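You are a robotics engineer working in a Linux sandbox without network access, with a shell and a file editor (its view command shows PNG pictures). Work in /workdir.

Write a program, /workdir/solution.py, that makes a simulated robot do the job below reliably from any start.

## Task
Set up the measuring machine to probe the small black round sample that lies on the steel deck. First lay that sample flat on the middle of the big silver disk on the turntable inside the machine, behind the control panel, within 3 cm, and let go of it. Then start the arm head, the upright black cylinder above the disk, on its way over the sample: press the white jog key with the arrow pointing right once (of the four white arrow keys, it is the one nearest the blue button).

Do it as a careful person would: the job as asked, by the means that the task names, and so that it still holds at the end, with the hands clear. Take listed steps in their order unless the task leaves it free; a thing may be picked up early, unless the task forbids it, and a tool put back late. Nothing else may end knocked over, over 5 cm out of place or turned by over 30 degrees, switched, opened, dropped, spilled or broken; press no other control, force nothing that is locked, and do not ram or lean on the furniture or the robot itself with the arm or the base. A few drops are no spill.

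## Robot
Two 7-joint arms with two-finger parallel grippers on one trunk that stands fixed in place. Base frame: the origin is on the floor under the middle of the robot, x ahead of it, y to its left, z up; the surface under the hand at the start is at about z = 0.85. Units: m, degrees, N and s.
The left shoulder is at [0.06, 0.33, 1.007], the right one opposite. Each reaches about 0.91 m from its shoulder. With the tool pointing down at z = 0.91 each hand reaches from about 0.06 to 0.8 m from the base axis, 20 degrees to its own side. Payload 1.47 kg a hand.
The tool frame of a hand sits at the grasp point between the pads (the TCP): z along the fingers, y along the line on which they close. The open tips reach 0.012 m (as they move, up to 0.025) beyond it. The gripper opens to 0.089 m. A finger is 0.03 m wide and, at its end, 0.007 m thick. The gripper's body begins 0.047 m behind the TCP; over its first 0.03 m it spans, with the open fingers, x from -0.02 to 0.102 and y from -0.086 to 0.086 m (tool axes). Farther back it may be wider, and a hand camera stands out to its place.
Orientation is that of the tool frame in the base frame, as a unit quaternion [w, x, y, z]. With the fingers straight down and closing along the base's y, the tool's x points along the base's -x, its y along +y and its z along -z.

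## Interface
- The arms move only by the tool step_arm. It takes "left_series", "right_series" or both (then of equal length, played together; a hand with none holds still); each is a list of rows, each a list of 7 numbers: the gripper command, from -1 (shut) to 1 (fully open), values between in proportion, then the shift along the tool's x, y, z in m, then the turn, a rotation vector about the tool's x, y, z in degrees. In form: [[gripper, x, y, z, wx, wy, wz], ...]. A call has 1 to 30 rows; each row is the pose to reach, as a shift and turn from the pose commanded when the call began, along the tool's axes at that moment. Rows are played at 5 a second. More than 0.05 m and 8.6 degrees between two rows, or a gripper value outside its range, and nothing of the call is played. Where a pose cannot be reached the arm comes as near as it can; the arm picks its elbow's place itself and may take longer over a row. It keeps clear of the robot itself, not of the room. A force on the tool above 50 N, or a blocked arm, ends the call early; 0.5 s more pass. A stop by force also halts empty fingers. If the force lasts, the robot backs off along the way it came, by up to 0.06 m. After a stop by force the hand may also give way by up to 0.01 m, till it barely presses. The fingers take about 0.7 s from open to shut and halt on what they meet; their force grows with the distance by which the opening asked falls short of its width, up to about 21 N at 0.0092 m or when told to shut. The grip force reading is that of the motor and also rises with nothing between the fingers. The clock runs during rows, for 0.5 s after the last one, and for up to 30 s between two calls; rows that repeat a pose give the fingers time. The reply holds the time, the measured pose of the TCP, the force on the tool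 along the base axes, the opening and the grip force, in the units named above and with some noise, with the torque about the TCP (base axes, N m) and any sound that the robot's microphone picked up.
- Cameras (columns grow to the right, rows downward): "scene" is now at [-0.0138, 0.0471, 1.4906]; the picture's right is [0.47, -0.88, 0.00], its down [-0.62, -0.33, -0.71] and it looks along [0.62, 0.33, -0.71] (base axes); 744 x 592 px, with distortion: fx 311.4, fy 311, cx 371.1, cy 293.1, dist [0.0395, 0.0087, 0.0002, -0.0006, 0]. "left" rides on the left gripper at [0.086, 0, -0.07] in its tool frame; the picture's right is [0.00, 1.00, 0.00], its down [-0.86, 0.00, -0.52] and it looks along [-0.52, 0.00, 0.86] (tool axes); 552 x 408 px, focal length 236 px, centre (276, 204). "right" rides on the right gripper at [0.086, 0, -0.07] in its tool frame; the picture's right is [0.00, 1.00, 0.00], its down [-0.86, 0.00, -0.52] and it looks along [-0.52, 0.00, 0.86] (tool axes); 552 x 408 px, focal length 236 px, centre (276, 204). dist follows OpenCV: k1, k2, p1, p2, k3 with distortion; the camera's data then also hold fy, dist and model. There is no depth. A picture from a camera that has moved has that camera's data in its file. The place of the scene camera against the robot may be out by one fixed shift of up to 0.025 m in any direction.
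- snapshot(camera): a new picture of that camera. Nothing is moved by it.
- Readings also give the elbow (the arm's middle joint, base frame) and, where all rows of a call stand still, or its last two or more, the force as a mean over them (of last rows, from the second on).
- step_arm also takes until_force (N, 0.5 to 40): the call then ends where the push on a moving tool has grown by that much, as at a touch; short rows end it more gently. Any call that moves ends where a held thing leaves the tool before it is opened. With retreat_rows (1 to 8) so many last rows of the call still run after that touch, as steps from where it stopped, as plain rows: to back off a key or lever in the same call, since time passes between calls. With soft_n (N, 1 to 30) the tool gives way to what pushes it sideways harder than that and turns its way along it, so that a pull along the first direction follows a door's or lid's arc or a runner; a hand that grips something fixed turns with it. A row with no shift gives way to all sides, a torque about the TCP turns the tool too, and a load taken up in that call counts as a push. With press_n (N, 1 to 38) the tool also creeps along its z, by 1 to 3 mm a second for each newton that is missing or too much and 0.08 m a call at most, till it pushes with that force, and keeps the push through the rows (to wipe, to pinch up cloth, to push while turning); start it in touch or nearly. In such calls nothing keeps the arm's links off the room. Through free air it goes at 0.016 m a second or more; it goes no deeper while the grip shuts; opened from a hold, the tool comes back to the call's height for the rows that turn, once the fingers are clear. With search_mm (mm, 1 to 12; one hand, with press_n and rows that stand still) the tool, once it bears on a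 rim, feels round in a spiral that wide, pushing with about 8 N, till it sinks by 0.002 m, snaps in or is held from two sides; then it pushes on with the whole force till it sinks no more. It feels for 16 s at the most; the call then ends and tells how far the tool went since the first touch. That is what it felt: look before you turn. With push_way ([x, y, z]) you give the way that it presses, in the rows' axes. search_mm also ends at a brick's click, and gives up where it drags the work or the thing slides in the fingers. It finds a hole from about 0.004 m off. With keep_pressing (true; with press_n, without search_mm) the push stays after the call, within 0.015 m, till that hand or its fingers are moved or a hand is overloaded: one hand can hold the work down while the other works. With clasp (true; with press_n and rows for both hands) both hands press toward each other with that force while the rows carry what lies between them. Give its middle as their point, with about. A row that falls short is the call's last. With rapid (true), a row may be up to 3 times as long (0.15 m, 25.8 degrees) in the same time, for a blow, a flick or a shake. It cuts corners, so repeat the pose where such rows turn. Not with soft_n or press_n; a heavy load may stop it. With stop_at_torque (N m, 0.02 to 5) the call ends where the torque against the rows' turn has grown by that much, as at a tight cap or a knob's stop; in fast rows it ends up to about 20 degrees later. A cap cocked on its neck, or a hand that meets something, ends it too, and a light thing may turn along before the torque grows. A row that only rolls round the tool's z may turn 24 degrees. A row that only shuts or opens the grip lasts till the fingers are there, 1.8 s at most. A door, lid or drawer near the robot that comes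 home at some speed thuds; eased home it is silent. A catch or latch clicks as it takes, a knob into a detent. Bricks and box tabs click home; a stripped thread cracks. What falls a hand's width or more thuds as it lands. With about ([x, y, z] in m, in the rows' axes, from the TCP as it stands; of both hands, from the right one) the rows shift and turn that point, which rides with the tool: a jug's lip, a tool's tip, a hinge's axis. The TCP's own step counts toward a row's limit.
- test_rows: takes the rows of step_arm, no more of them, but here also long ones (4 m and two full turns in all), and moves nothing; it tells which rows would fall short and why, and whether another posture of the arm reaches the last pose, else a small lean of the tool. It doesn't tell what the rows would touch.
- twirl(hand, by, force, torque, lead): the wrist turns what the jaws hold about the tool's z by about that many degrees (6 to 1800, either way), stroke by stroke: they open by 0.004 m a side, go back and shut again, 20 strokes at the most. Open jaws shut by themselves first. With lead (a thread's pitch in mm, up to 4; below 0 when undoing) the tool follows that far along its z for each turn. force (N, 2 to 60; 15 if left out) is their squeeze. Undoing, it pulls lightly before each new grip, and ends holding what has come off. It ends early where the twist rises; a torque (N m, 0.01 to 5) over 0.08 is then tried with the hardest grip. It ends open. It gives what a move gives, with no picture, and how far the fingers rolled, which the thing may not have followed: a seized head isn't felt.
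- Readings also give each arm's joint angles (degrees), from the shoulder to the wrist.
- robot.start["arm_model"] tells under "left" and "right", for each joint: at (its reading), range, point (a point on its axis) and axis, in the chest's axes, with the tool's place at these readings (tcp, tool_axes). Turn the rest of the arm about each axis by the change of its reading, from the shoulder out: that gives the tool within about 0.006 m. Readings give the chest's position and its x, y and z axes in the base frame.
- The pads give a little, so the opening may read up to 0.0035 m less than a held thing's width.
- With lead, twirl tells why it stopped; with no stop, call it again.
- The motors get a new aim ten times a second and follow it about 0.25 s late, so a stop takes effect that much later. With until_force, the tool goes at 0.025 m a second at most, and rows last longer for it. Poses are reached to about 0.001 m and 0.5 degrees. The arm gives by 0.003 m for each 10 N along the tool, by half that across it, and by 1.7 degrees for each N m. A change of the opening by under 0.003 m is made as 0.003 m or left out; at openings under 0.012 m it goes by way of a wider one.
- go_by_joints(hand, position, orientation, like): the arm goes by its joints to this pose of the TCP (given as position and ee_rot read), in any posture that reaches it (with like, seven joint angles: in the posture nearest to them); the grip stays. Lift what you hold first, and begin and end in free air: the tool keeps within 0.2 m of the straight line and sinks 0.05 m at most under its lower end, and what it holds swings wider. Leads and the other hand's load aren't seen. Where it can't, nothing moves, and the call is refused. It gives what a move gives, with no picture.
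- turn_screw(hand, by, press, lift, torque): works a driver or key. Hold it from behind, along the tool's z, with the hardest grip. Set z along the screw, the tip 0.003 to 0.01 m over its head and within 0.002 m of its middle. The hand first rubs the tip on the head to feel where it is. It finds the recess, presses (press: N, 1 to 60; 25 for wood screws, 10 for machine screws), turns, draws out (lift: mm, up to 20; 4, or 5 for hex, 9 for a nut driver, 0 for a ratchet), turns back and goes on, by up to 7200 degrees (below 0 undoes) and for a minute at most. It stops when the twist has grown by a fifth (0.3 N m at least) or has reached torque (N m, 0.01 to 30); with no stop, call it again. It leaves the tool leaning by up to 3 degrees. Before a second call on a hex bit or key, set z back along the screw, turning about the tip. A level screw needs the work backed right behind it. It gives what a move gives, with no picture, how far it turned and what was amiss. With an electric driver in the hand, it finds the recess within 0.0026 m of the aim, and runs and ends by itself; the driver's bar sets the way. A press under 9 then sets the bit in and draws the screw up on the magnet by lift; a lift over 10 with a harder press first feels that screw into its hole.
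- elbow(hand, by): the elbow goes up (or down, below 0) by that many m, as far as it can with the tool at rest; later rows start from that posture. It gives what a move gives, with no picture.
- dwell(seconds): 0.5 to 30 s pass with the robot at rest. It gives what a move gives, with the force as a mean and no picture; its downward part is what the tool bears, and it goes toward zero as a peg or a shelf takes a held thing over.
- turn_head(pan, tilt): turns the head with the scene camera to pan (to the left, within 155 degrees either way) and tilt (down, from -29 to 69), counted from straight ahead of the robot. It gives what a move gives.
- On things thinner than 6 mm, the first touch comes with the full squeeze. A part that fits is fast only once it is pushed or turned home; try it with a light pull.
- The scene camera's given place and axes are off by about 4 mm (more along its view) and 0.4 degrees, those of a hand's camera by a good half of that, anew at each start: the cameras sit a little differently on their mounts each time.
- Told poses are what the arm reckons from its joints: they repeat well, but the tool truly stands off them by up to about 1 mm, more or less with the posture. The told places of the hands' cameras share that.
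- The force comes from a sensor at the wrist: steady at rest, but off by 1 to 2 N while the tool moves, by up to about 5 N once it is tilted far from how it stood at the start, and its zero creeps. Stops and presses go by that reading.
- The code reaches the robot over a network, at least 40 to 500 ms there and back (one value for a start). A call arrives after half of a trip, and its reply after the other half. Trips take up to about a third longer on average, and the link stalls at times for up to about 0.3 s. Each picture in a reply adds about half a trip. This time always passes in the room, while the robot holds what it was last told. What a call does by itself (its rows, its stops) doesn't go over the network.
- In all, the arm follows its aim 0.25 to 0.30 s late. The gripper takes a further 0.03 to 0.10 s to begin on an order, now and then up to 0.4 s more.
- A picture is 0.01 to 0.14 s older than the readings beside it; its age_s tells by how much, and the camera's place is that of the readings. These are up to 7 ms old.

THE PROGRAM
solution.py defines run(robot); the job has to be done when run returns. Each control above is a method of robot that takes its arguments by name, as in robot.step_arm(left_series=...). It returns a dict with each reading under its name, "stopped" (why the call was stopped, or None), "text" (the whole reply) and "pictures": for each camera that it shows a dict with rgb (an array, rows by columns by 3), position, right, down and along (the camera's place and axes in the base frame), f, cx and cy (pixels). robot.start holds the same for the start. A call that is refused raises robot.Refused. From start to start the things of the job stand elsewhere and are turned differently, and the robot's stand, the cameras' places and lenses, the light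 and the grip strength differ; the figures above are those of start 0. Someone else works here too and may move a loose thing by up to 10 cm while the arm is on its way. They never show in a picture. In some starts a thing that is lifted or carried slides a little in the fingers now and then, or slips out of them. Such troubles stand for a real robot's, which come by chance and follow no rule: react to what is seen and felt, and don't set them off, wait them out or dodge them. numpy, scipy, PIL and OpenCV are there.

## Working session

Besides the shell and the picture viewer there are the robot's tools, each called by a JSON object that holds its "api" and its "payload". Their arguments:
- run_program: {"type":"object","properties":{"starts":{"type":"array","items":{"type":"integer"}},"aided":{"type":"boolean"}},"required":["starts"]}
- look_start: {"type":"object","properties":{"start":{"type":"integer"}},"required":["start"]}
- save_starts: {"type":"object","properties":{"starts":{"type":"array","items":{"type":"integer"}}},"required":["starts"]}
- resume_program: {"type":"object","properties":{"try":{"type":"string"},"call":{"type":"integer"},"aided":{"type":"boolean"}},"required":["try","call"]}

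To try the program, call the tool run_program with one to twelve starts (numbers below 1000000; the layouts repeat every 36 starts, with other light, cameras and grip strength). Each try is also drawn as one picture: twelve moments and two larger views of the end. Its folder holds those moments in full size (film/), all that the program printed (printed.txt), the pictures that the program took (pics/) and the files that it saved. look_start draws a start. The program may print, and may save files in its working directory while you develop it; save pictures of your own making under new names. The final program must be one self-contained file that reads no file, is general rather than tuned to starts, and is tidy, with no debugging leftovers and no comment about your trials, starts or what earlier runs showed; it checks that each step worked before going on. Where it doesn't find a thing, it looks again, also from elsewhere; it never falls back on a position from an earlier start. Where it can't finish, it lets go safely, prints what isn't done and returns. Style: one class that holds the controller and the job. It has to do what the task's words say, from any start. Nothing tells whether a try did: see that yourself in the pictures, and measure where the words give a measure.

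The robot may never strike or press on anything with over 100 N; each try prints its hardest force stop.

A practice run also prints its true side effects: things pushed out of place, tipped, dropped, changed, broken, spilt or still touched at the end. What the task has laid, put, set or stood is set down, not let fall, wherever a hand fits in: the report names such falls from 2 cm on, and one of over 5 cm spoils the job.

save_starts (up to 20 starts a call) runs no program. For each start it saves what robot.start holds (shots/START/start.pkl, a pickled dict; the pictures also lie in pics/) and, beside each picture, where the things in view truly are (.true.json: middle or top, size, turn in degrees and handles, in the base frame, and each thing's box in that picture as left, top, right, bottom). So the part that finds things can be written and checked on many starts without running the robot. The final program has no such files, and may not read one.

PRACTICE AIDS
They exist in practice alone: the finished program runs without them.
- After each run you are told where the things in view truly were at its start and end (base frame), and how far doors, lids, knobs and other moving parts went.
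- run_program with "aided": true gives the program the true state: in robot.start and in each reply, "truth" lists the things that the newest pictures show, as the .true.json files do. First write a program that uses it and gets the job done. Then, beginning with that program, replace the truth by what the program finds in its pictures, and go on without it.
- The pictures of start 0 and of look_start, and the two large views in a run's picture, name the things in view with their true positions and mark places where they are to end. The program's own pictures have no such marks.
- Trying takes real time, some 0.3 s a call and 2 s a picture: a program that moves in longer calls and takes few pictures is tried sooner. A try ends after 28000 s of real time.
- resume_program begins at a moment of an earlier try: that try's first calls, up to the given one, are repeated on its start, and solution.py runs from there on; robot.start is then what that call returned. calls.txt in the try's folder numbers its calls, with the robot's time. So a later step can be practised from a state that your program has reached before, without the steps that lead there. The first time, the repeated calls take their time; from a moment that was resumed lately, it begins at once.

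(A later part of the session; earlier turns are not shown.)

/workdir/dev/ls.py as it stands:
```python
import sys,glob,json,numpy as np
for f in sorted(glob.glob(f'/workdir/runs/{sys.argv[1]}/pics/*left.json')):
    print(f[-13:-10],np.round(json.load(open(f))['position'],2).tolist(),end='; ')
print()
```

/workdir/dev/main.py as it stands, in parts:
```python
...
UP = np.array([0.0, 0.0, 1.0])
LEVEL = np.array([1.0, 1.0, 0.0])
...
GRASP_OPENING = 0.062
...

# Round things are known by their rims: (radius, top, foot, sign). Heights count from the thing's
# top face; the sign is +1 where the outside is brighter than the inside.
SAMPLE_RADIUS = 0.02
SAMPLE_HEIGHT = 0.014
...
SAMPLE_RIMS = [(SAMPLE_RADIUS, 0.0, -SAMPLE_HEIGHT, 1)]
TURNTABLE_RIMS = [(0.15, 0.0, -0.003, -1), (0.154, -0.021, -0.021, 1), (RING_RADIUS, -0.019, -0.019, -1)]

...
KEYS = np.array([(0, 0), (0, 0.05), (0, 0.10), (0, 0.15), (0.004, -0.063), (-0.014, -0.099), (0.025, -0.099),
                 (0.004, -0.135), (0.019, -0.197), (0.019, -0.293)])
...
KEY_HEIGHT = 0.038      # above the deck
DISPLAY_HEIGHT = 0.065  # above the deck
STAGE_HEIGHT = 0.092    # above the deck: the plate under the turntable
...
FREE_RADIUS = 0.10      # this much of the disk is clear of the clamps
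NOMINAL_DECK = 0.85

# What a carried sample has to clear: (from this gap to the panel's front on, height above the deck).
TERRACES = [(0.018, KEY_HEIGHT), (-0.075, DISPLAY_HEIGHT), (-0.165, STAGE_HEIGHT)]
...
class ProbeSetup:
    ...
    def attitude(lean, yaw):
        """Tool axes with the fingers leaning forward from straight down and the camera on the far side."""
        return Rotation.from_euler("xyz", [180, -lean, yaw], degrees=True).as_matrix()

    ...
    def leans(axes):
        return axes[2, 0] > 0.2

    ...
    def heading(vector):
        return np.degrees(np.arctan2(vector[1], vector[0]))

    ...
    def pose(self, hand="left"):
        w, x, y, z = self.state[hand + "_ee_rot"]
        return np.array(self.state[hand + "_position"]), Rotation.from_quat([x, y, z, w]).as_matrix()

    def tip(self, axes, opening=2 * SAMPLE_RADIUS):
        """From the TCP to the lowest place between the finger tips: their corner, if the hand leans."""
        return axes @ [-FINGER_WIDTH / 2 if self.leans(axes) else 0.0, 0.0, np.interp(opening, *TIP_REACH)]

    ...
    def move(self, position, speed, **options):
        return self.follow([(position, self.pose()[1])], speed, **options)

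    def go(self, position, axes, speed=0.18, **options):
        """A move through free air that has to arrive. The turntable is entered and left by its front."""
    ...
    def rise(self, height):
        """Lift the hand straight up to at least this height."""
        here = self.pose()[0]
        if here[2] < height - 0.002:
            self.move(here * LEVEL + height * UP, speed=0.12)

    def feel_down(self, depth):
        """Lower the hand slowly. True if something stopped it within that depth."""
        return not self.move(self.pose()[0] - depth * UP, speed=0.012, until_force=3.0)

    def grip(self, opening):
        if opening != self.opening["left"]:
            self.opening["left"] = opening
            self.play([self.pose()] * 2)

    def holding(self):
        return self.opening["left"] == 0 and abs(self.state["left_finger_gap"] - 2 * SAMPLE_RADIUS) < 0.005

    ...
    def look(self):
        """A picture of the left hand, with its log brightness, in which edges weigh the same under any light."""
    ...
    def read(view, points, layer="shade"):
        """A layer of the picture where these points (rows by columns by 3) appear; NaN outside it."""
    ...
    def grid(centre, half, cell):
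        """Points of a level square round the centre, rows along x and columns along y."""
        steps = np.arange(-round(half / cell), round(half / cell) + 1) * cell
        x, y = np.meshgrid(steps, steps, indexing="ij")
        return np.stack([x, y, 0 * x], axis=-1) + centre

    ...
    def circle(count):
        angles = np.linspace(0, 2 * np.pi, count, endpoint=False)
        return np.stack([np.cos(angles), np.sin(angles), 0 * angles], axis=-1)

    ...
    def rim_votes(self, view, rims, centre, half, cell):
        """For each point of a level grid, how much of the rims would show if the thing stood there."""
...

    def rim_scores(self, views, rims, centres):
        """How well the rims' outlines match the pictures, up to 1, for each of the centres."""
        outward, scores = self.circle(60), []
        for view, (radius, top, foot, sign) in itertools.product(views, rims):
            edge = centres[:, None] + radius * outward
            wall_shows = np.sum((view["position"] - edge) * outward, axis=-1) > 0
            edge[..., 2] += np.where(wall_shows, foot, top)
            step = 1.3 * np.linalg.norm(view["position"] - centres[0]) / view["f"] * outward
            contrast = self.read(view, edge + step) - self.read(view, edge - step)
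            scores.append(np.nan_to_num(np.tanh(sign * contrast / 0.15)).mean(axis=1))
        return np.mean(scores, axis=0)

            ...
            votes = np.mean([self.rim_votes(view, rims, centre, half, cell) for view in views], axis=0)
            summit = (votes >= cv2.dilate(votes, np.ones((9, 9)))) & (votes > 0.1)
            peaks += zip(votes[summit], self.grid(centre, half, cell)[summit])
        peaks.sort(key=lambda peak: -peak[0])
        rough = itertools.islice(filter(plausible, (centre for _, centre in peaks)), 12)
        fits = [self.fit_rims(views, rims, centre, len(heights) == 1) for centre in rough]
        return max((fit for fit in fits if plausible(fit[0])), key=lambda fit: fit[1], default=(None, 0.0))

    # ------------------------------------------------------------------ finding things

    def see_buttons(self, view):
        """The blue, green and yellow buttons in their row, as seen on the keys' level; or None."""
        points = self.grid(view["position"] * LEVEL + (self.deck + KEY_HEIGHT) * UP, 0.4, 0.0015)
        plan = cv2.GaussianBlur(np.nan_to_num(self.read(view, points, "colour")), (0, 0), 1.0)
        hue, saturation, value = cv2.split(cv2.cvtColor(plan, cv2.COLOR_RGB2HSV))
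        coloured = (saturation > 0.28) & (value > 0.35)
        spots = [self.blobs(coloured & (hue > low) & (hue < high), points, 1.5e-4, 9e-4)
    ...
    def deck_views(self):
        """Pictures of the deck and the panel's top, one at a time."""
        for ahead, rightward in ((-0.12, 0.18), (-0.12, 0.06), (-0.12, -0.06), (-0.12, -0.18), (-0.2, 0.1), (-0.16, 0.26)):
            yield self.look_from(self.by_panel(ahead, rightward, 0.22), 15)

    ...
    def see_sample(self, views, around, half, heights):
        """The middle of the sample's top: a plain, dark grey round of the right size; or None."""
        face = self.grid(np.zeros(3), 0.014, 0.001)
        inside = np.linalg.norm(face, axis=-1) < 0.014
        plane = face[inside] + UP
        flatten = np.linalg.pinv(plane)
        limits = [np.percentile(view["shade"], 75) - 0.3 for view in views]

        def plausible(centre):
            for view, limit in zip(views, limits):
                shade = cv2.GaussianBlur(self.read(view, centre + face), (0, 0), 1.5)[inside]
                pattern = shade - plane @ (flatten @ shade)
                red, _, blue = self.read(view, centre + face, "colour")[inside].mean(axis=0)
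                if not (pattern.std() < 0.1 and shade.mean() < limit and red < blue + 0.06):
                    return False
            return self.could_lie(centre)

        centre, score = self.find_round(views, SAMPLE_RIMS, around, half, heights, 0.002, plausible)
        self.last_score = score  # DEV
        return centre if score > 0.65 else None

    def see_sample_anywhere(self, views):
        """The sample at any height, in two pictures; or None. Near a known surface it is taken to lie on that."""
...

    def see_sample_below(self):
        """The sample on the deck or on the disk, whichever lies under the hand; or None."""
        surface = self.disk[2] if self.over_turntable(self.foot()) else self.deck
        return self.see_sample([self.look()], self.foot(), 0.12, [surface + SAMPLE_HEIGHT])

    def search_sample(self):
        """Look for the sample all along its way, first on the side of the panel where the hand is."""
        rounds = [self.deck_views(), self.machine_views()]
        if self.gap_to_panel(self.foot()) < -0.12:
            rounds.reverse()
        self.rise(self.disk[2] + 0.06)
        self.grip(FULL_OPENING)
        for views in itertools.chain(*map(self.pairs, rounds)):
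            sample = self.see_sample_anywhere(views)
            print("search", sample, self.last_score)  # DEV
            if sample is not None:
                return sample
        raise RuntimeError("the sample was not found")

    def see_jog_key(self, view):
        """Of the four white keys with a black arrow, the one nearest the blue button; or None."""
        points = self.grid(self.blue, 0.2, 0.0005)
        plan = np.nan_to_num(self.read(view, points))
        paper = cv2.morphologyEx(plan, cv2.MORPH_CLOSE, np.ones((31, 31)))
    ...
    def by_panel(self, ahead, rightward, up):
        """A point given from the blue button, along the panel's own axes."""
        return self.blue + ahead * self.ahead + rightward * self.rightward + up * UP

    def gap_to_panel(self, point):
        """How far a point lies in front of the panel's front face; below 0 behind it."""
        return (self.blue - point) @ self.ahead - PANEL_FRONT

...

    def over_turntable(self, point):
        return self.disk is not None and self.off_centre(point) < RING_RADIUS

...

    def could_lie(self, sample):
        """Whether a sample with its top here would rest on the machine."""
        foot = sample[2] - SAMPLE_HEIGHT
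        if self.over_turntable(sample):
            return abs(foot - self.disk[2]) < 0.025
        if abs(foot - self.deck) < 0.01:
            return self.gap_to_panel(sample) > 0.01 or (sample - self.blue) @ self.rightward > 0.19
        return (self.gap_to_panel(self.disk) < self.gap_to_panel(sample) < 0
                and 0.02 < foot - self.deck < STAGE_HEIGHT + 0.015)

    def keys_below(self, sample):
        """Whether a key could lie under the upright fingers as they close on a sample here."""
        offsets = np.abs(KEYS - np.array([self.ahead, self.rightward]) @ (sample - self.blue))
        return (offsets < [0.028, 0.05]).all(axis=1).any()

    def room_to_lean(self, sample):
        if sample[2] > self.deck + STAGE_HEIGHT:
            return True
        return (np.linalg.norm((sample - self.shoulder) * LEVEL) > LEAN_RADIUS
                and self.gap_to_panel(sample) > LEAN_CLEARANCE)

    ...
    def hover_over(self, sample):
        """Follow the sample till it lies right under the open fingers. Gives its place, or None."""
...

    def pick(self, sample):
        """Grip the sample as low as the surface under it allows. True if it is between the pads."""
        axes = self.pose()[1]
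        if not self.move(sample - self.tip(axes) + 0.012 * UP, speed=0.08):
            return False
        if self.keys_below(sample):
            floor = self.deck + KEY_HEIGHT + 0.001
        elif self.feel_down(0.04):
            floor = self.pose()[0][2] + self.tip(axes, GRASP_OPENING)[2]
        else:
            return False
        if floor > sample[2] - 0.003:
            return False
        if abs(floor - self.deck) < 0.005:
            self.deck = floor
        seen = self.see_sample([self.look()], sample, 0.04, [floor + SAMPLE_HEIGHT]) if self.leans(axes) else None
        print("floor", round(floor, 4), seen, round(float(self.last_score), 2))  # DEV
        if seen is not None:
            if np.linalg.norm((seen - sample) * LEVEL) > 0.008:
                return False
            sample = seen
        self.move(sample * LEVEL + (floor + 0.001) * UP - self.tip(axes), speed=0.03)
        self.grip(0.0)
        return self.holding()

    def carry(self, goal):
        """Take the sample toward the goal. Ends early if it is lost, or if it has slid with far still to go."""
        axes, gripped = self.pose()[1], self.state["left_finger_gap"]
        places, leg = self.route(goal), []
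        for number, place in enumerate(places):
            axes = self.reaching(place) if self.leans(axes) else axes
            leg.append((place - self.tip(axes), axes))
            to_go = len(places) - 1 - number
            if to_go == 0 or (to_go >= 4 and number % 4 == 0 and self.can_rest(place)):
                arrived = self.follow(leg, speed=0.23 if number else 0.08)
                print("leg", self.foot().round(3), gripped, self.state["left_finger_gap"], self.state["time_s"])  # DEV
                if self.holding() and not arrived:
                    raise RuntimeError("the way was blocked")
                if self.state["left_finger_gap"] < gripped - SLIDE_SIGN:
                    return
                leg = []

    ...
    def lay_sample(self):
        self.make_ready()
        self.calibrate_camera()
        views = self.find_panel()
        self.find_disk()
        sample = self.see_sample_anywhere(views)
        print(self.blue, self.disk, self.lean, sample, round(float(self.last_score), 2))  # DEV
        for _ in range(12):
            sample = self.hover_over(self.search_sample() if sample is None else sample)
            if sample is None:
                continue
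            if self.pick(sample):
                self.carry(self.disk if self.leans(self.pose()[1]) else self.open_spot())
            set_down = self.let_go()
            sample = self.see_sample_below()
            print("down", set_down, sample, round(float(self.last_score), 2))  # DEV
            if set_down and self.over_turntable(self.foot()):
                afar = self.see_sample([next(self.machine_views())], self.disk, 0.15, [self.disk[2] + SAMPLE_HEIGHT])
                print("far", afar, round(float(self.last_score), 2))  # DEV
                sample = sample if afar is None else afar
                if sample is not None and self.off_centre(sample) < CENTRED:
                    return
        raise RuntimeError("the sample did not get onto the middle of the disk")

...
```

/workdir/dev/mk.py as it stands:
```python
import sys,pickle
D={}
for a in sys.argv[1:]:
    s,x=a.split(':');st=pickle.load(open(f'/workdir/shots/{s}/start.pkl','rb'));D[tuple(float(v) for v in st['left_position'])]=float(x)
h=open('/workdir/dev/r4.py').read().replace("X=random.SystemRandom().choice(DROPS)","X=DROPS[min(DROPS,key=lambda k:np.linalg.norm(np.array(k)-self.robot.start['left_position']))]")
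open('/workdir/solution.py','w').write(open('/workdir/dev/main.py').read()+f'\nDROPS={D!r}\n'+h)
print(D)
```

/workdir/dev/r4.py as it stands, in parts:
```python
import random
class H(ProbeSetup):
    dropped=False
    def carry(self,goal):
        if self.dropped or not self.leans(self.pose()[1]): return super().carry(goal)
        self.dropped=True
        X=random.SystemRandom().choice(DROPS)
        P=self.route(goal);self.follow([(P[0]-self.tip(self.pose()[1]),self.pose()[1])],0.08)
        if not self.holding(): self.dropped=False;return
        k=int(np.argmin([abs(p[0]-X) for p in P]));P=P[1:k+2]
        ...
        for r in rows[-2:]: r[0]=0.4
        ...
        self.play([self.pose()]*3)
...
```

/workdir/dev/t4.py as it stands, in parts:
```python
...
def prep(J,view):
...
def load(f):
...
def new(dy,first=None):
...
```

View /tmp/a.png

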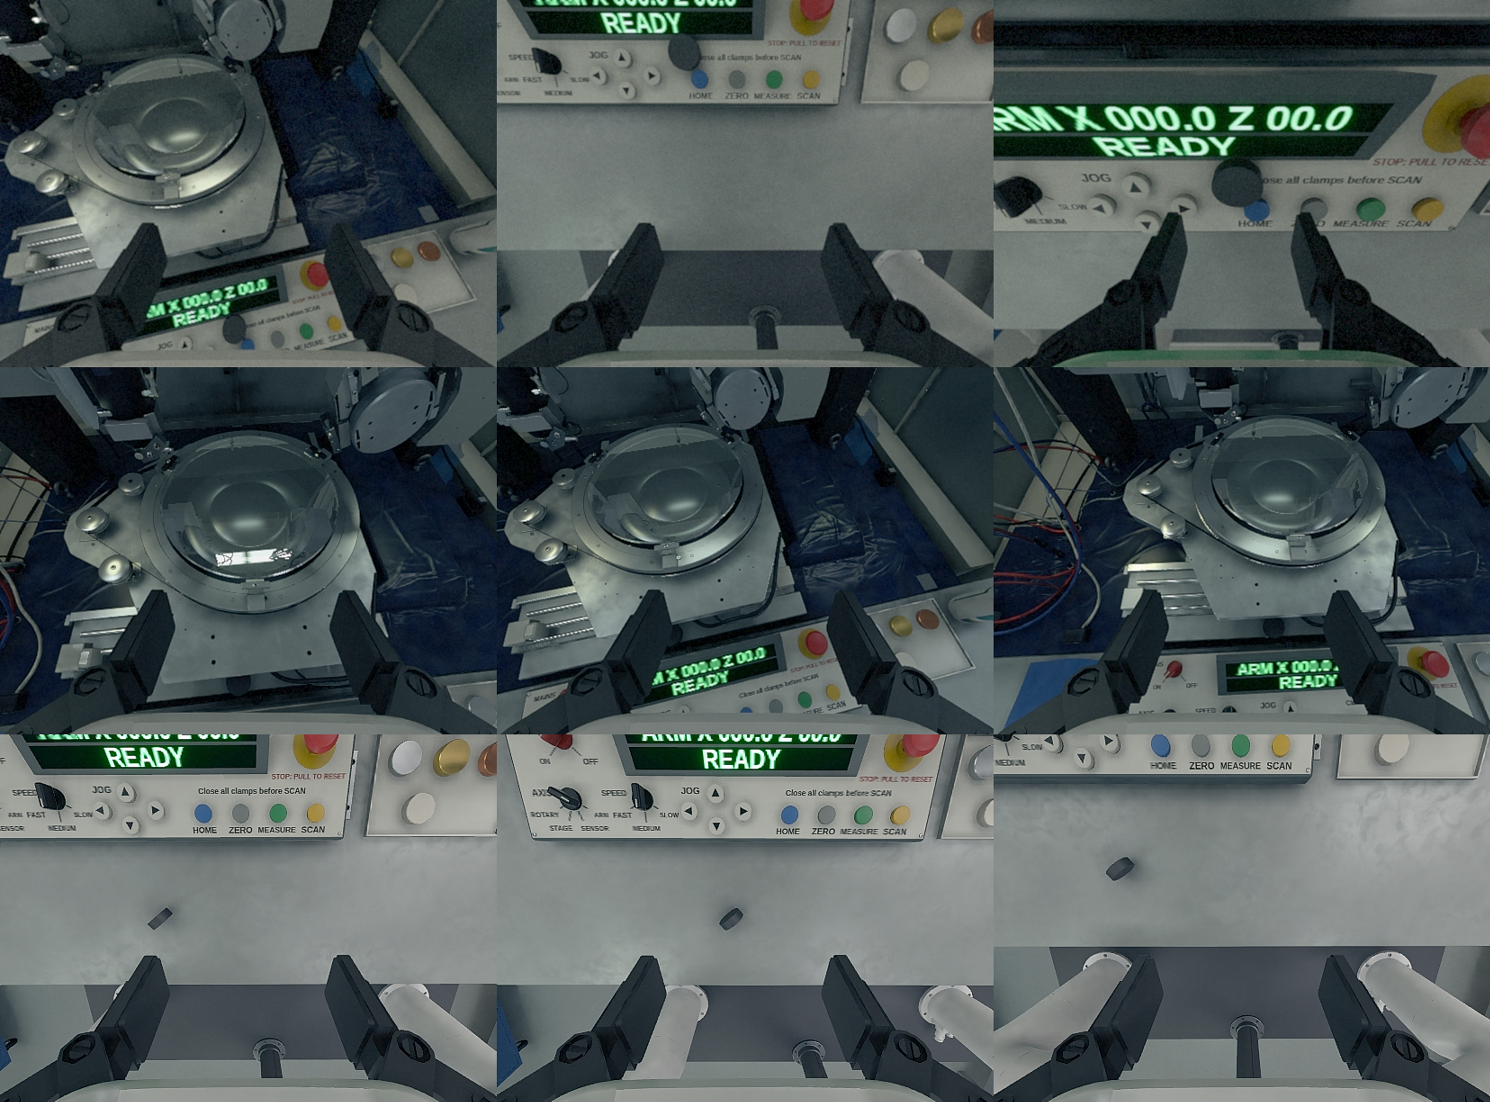

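```bash
cd /workdir; python3 - <<'E'
s=open('dev/main.py').read()
def rep(a,b):
    global s
    assert s.count(a)==1,a
    s=s.replace(a,b)
def block(a,b,new):
    global s
    i=s.index(a);j=s.index(b,i);s=s[:i]+new+s[j:]
rep('''# Round things are known by their rims: (radius, top, foot, sign). Heights count from the thing's
# top face; the sign is +1 where the outside is brighter than the inside.''','''# Round things are known by their rims: (radius, top, foot, sign). Top and foot count along the axis
# from the thing's reference point; the sign is +1 where the outside is brighter than the inside.''')
rep('''TURNTABLE_RIMS =''','''STANDING_RIMS = [(SAMPLE_RADIUS, SAMPLE_HEIGHT / 2, -SAMPLE_HEIGHT / 2, 1)]
TURNTABLE_RIMS =''')
block('    def rim_scores','    # ------------------------------------------------------------------ finding things','''    def rim_scores(self, views, rims, centres, axis):
        """How well the rims' outlines match the pictures, up to 1, for each of the centres."""
        radial = Rotation.from_rotvec(np.arccos(axis[2]) * np.cross(UP, axis)).apply(self.circle(60))
        scores = []
        for view, (radius, top, foot, sign) in itertools.product(views, rims):
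            sight = view["position"] - centres.mean(axis=0) - radius * radial
            facing = axis if sight.mean(axis=0) @ axis > 0 else -axis
            wall_shows = np.sum(sight * radial, axis=1, keepdims=True) > 0
            edge = centres[:, None] + radius * radial + np.where(wall_shows, foot, top) * facing
            outward = np.cross(np.cross(facing, radial), sight)
            step = 1.3 / view["f"] * outward * (np.linalg.norm(sight, axis=1) / np.linalg.norm(outward, axis=1))[:, None]
            contrast = self.read(view, edge + step) - self.read(view, edge - step)
            scores.append(np.nan_to_num(np.tanh(sign * contrast / 0.15)).mean(axis=1))
        return np.mean(scores, axis=0)

    def fit_rims(self, views, rims, centre, axis, keep_height):
        """Climb from a rough centre to the best one nearby. Gives that and its score."""
        heights = [0] if keep_height else [-1, 0, 1]
        moves = np.array(list(itertools.product(range(-2, 3), range(-2, 3), heights)), float)
        for size in (0.003, 0.002, 0.001, 0.001, 0.001, 0.0005, 0.0005):
            centres = centre + size * moves * [1, 1, 2]
            scores = self.rim_scores(views, rims, centres, axis)
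            centre = centres[scores.argmax()]
        return centre, scores.max()

    def find_round(self, views, rims, around, half, heights, cell, plausible=lambda centre: True, axis=UP):
        """The best match for a round thing, level or on edge, within a square: its reference point and score."""
        peaks = []
        for height in heights:
            centre = around * LEVEL + height * UP
            votes = np.mean([self.rim_votes(view, rims, centre, half, cell) for view in views], axis=0)
            summit = (votes >= cv2.dilate(votes, np.ones((9, 9)))) & (votes > 0.1)
            peaks += zip(votes[summit], self.grid(centre, half, cell)[summit])
        peaks.sort(key=lambda peak: -peak[0])
        rough = itertools.islice(filter(plausible, (centre for _, centre in peaks)), 12)
        fits = [self.fit_rims(views, rims, centre, axis, len(heights) == 1) for centre in rough]
        return max((fit for fit in fits if plausible(fit[0])), key=lambda fit: fit[1], default=(None, 0.0))

''')
rep('''    def see_sample_below(self):''','''    def see_sample_on_edge(self, views):
        """The middle and the axis of a sample that stands on the deck like a wheel; or None."""
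        fits = [(*self.find_round(views, STANDING_RIMS, views[0]["position"], 0.3, [self.deck + SAMPLE_RADIUS], 0.002,
                                  lambda centre: 0.005 < self.gap_to_panel(centre) < DECK_DEPTH, axis), axis)
                for axis in self.circle(32)[:16]]
        centre, score, axis = max(fits, key=lambda fit: fit[1])
        self.last_score = score  # DEV
        return (centre, axis) if score > 0.7 else None

    def see_sample_below(self):''')
rep('''NOMINAL_DECK = 0.85
''','''DECK_DEPTH = 0.22       # before the panel
NOMINAL_DECK = 0.85
''')
block('    def could_lie','    def room_to_lean','''    def could_lie(self, sample):
        """Whether a sample with its top here would rest on the deck, the panel, the stage or the turntable."""
        height = sample[2] - SAMPLE_HEIGHT - self.deck
        gap, rightward = self.gap_to_panel(sample), (sample - self.blue) @ self.rightward
        if self.over_turntable(sample):
            return abs(sample[2] - SAMPLE_HEIGHT - self.disk[2]) < 0.025
        if gap < TERRACES[-1][0]:
            ahead_of_disk = gap > self.gap_to_panel(self.disk) and abs((sample - self.disk) @ self.rightward) < 0.16
            return ahead_of_disk and abs(height - STAGE_HEIGHT) < 0.01
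        if gap < 0.01 and rightward < 0.2:
            return rightward > -0.16 and 0.02 < height < DISPLAY_HEIGHT
        return gap < DECK_DEPTH and abs(height) < 0.01

    def keys_below(self, point):
        """Whether a key could lie under the upright fingers as they close here."""
        offsets = np.abs(KEYS - np.array([self.ahead, self.rightward]) @ (point - self.blue))
        return (offsets < [0.028, 0.05]).all(axis=1).any()

''')
open('dev/main.py','w').write(s)
E
cp dev/main.py solution.py
cat > dev/t5.py <<'E'
import sys,re;sys.path.insert(0,'/workdir/dev')
from t4 import *
def run(name,dy=0):
    J=new(dy);m=re.search(r'mount \[(.*?)\]',open(f'/workdir/runs/{name}/printed.txt').read());J.mount_error=np.array(m.group(1).split(),float)/1000
    return J,lambda n:prep(J,load(f'/workdir/runs/{name}/pics/{n:03d}_left.png'))
if __name__=='__main__':
  for name,prs in [('013_start7',[(7,9),(12,15),(72,75),(75,77),(77,80),(80,82),(82,85),(88,90),(90,93),(93,95)]),('013_start3',[(7,10),(12,15),(58,61),(61,63),(63,66),(68,71)]),('013_start4',[(7,9),(12,14),(56,58),(58,61),(61,63)]),('009_start5',[(7,9),(12,14),(52,54),(90,92),(100,102)])]:
    J,g=run(name)
    for a,b in prs:
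        V=[g(a),g(b)];t=time.time();r=J.see_sample_anywhere(V);s1=J.last_score;e=J.see_sample_on_edge(V)
        print(name,a,b,r,round(float(s1),2),'| edge',e,round(float(J.last_score),2),round(time.time()-t,1))
    V=[g(prs[1][0]),g(prs[1][1])];print(J.find_round(V,S.TURNTABLE_RIMS,J.by_panel(.4,0,0),.25,.85+np.arange(0.06,0.24,0.006),0.003))
E
python3 dev/t5.py | grep -v mount
```

```text
013_start7 7 9 [0.4182 0.1459 0.864 ] 0.96 | edge (array([0.4319, 0.1541, 0.87  ]), array([-0.9808,  0.1951,  0.    ])) 0.72 2.0
013_start7 12 15 None 0.5 | edge None 0.32 1.4
013_start7 72 75 None 0.31 | edge (array([0.3185, 0.1958, 0.87  ]), array([0.8315, 0.5556, 0.    ])) 0.98 1.7
013_start7 75 77 None 0.29 | edge (array([0.3185, 0.1967, 0.87  ]), array([0.7071, 0.7071, 0.    ])) 0.98 1.7
013_start7 77 80 None 0.28 | edge (array([0.3191, 0.1973, 0.87  ]), array([0.7071, 0.7071, 0.    ])) 1.0 1.7
013_start7 80 82 None 0.32 | edge (array([0.318 , 0.1969, 0.87  ]), array([0.8315, 0.5556, 0.    ])) 0.94 2.4
013_start7 82 85 None 0.38 | edge (array([0.318 , 0.1956, 0.87  ]), array([0.8315, 0.5556, 0.    ])) 0.99 1.7
013_start7 88 90 None 0.45 | edge None 0.0 1.3
013_start7 90 93 None 0.56 | edge None 0.29 1.4
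013_start7 93 95 None 0.45 | edge None 0.0 1.4
(array([0.903 , 0.1805, 0.998 ]), np.float32(0.7139935))
013_start3 7 10 [0.3905 0.0739 0.864 ] 0.99 | edge (array([0.4298, 0.1682, 0.87  ]), array([1., 0., 0.])) 0.74 1.7
013_start3 12 15 None 0.51 | edge None 0.35 1.4
013_start3 58 61 None 0.49 | edge None 0.36 1.4
013_start3 61 63 None 0.53 | edge None 0.38 1.5
013_start3 63 66 None 0.5 | edge None 0.0 1.3
013_start3 68 71 [0.4977 0.1294 0.898 ] 0.72 | edge (array([0.4306, 0.0263, 0.87  ]), array([0.9808, 0.1951, 0.    ])) 0.74 1.7
(array([0.904 , 0.1825, 0.994 ]), np.float32(0.6982892))
013_start4 7 9 [0.351  0.1388 0.864 ] 1.0 | edge None 0.61 1.7
013_start4 12 14 None 0.61 | edge None 0.24 1.3
013_start4 56 58 None 0.61 | edge None 0.17 1.3
013_start4 58 61 None 0.59 | edge None 0.3 1.5
013_start4 61 63 None 0.46 | edge None 0.0 1.3
(array([0.903 , 0.1805, 0.996 ]), np.float32(0.68147963))
009_start5 7 9 [0.404  0.1466 0.864 ] 0.91 | edge (array([0.4301, 0.1589, 0.87  ]), array([-0.9808,  0.1951,  0.    ])) 0.73 1.8
009_start5 12 14 None 0.45 | edge None 0.33 1.4
009_start5 52 54 [0.4713 0.0902 0.896 ] 0.99 | edge (array([0.4304, 0.0209, 0.87  ]), array([0.9808, 0.1951, 0.    ])) 0.75 1.7
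009_start5 90 92 [0.8228 0.1959 1.012 ] 1.0 | edge None 0.33 1.4
009_start5 100 102 [0.841 0.248 1.012] 1.0 | edge None 0.32 1.4
(array([0.9025, 0.1805, 0.995 ]), np.float32(0.6990778))
```

```bash
cd /workdir; cat > /tmp/d.py <<'E'
import sys;sys.path.insert(0,'/workdir/dev')
from t5 import *
for name,prs in [('013_start7',[(12,15),(90,93),(93,95)]),('013_start3',[(12,15),(58,61),(61,63),(63,66)]),('013_start4',[(12,14),(56,58),(58,61),(61,63)])]:
    J,g=run(name);f=J.find_round
    def spy(*a,**k):
        r=f(*a,**k);print(name,r);return r
    J.find_round=spy
    for a,b in prs: J.see_sample_anywhere([g(a),g(b)])
E
python3 /tmp/d.py | grep -v mount
```

```text
013_start7 (array([0.9083, 0.2982, 1.018 ]), np.float32(0.50472766))
013_start7 (array([0.9089, 0.3005, 0.992 ]), np.float32(0.5593673))
013_start7 (array([0.9394, 0.271 , 1.026 ]), np.float32(0.4492085))
013_start3 (array([0.8745, 0.1529, 1.018 ]), np.float32(0.5127771))
013_start3 (array([0.8835, 0.151 , 1.008 ]), np.float32(0.4918152))
013_start3 (array([0.9018, 0.2967, 0.999 ]), np.float32(0.52928805))
013_start3 (array([0.8959, 0.2016, 1.004 ]), np.float32(0.49976385))
013_start4 (array([1.0502, 0.2773, 1.005 ]), np.float32(0.60967183))
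013_start4 (array([1.0243, 0.3025, 1.027 ]), np.float32(0.6090227))
013_start4 (array([0.9099, 0.2986, 0.994 ]), np.float32(0.5877493))
013_start4 (array([0.8659, 0.1143, 1.032 ]), np.float32(0.45557338))
```

```bash
cd /workdir; python3 - <<'E'
s=open('dev/main.py').read()
def rep(a,b):
    global s
    assert s.count(a)==1,a
    s=s.replace(a,b)
def block(a,b,new):
    global s
    i=s.index(a);j=s.index(b,i);s=s[:i]+new+s[j:]
rep("return (centre, axis) if score > 0.7 else None","return (centre, axis) if score > 0.85 else None")
rep('''        return centre if score > 0.65 else None
''','''        # On the panel a part of the outline is lost against the dark keys and the display.
        return centre if score > 0.65 or (score > 0.5 and self.on_panel(centre)) else None
''')
rep('''    def over_turntable(self, point):''','''    def on_panel(self, point):
        return TERRACES[-1][0] < self.gap_to_panel(point) < 0.01 and (point - self.blue) @ self.rightward < 0.2

    def over_turntable(self, point):''')
block('    def could_lie','    def keys_below','''    def could_lie(self, sample):
        """Whether a sample with its top here would rest on the turntable, the panel, the stage or the deck."""
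        height, gap = sample[2] - SAMPLE_HEIGHT - self.deck, self.gap_to_panel(sample)
        if self.over_turntable(sample):
            return abs(self.deck + height - self.disk[2]) < 0.025
        if self.on_panel(sample):
            return 0.02 < height < DISPLAY_HEIGHT and (sample - self.blue) @ self.rightward > -0.16
        if gap < TERRACES[-1][0]:
            before_disk = gap > self.gap_to_panel(self.disk) and abs((sample - self.disk) @ self.rightward) < 0.16
            return before_disk and abs(height - STAGE_HEIGHT) < 0.01
        return gap < DECK_DEPTH and abs(height) < 0.01

''')
rep('''            if sample is not None:
                return sample
        raise RuntimeError("the sample was not found")''','''            if sample is not None:
                return sample
            standing = self.see_sample_on_edge(views)
            if standing is not None:
                print("edge", standing, self.last_score)  # DEV
                self.tip_over(*standing)
                return self.see_sample_below()
        raise RuntimeError("the sample was not found")''')
rep('''        """Look for the sample all along its way, first on the side of the panel where the hand is."""''','''        """Look for the sample all along its way, first on the hand's side of the panel. Tips it flat if it stands."""''')
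block('    def pick(self','    def carry(','''    def pick(self, sample):
        """Grip the sample as low as what lies under it allows. True if it is between the pads."""
        axes = self.pose()[1]
        aims = (sample + shift * self.ahead for shift in (0.0, 0.003, 0.006, 0.009))
        aim = next((aim for aim in aims if not self.keys_below(aim)), sample)
        if not self.move(aim - self.tip(axes) + 0.012 * UP, speed=0.08, until_force=6.0):
            return False
        if self.keys_below(aim):
            floor = self.deck + KEY_HEIGHT + 0.001
        else:
            touched = self.feel_down(0.04)
            floor = self.pose()[0][2] + self.tip(axes, GRASP_OPENING)[2]
            if not touched or floor > sample[2] - 0.002:
                return False
            if abs(floor - self.deck) < 0.005:
                self.deck = floor
        seen = self.see_sample([self.look()], sample, 0.04, [floor + SAMPLE_HEIGHT]) if self.leans(axes) else None
        print("floor", round(floor, 4), seen, round(float(self.last_score), 2))  # DEV
        if seen is not None:
            if np.linalg.norm((seen - sample) * LEVEL) > 0.008:
                return False
            aim = seen
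        self.move(aim * LEVEL + (floor + 0.001) * UP - self.tip(axes), speed=0.03)
        self.grip(0.0)
        return self.holding()

    def tip_over(self, centre, axis):
        """Push a sample that stands on its edge over with the shut fingers, toward the middle of the deck."""
        if (axis @ self.ahead) * (self.gap_to_panel(centre) - DECK_DEPTH / 2) < 0:
            axis = -axis
        axes = self.attitude(0, (self.heading(axis) + 45) % 90 - 45)
        start = centre - 0.03 * axis + 0.012 * UP
        if self.keys_below(start):
            raise RuntimeError("the sample stands on its edge, too near the keys")
        start = start - self.tip(axes, 0.0)
        self.grip(0.0)
        self.go(start + 0.06 * UP, axes)
        self.go(start, axes, until_force=6.0)
        self.move(start + 0.042 * axis, speed=0.02, until_force=6.0)
        self.rise(start[2] + 0.06)
        self.grip(GRASP_OPENING)

''')
rep('''            sample = self.hover_over(self.search_sample() if sample is None else sample)
            if sample is None:
                continue
''','''            if sample is None:
                sample = self.search_sample()
            if sample is not None:
                sample = self.hover_over(sample)
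            if sample is None:
                continue
''')
rep('''((-0.12, 0.18), (-0.12, 0.06), (-0.12, -0.06), (-0.12, -0.18), (-0.2, 0.1), (-0.16, 0.26)):''','''((-0.1, 0.12), (-0.1, 0), (-0.12, -0.12), (-0.12, -0.26), (-0.2, 0.1), (-0.16, 0.26)):''')
open('dev/main.py','w').write(s)
E
python3 dev/ls.py 013_start0 | tail -c 300
python3 dev/mk.py 0:0.525 3:0.445 4:0.745 7:0.69 10:0.67
```

```text
 0.05, 1.2]; 111 [0.57, 0.09, 1.03]; 115 [0.57, 0.09, 1.03]; 120 [0.41, -0.06, 1.2]; 122 [0.41, 0.05, 1.2]; 127 [0.57, 0.09, 1.03]; 137 [0.44, -0.02, 0.99]; 139 [0.36, -0.03, 1.04]; 143 [0.36, -0.03, 0.99]; 153 [0.9, 0.18, 1.17]; 155 [0.66, 0.21, 1.28]; 159 [0.5, 0.2, 1.08]; 166 [0.5, 0.19, 1.08]; 
{(0.3225, 0.2221, 1.1934): 0.525, (0.3288, 0.2127, 1.1642): 0.445, (0.2876, 0.2649, 1.2216): 0.745, (0.3164, 0.2303, 1.1623): 0.69, (0.2999, 0.2515, 1.2022): 0.67}
```

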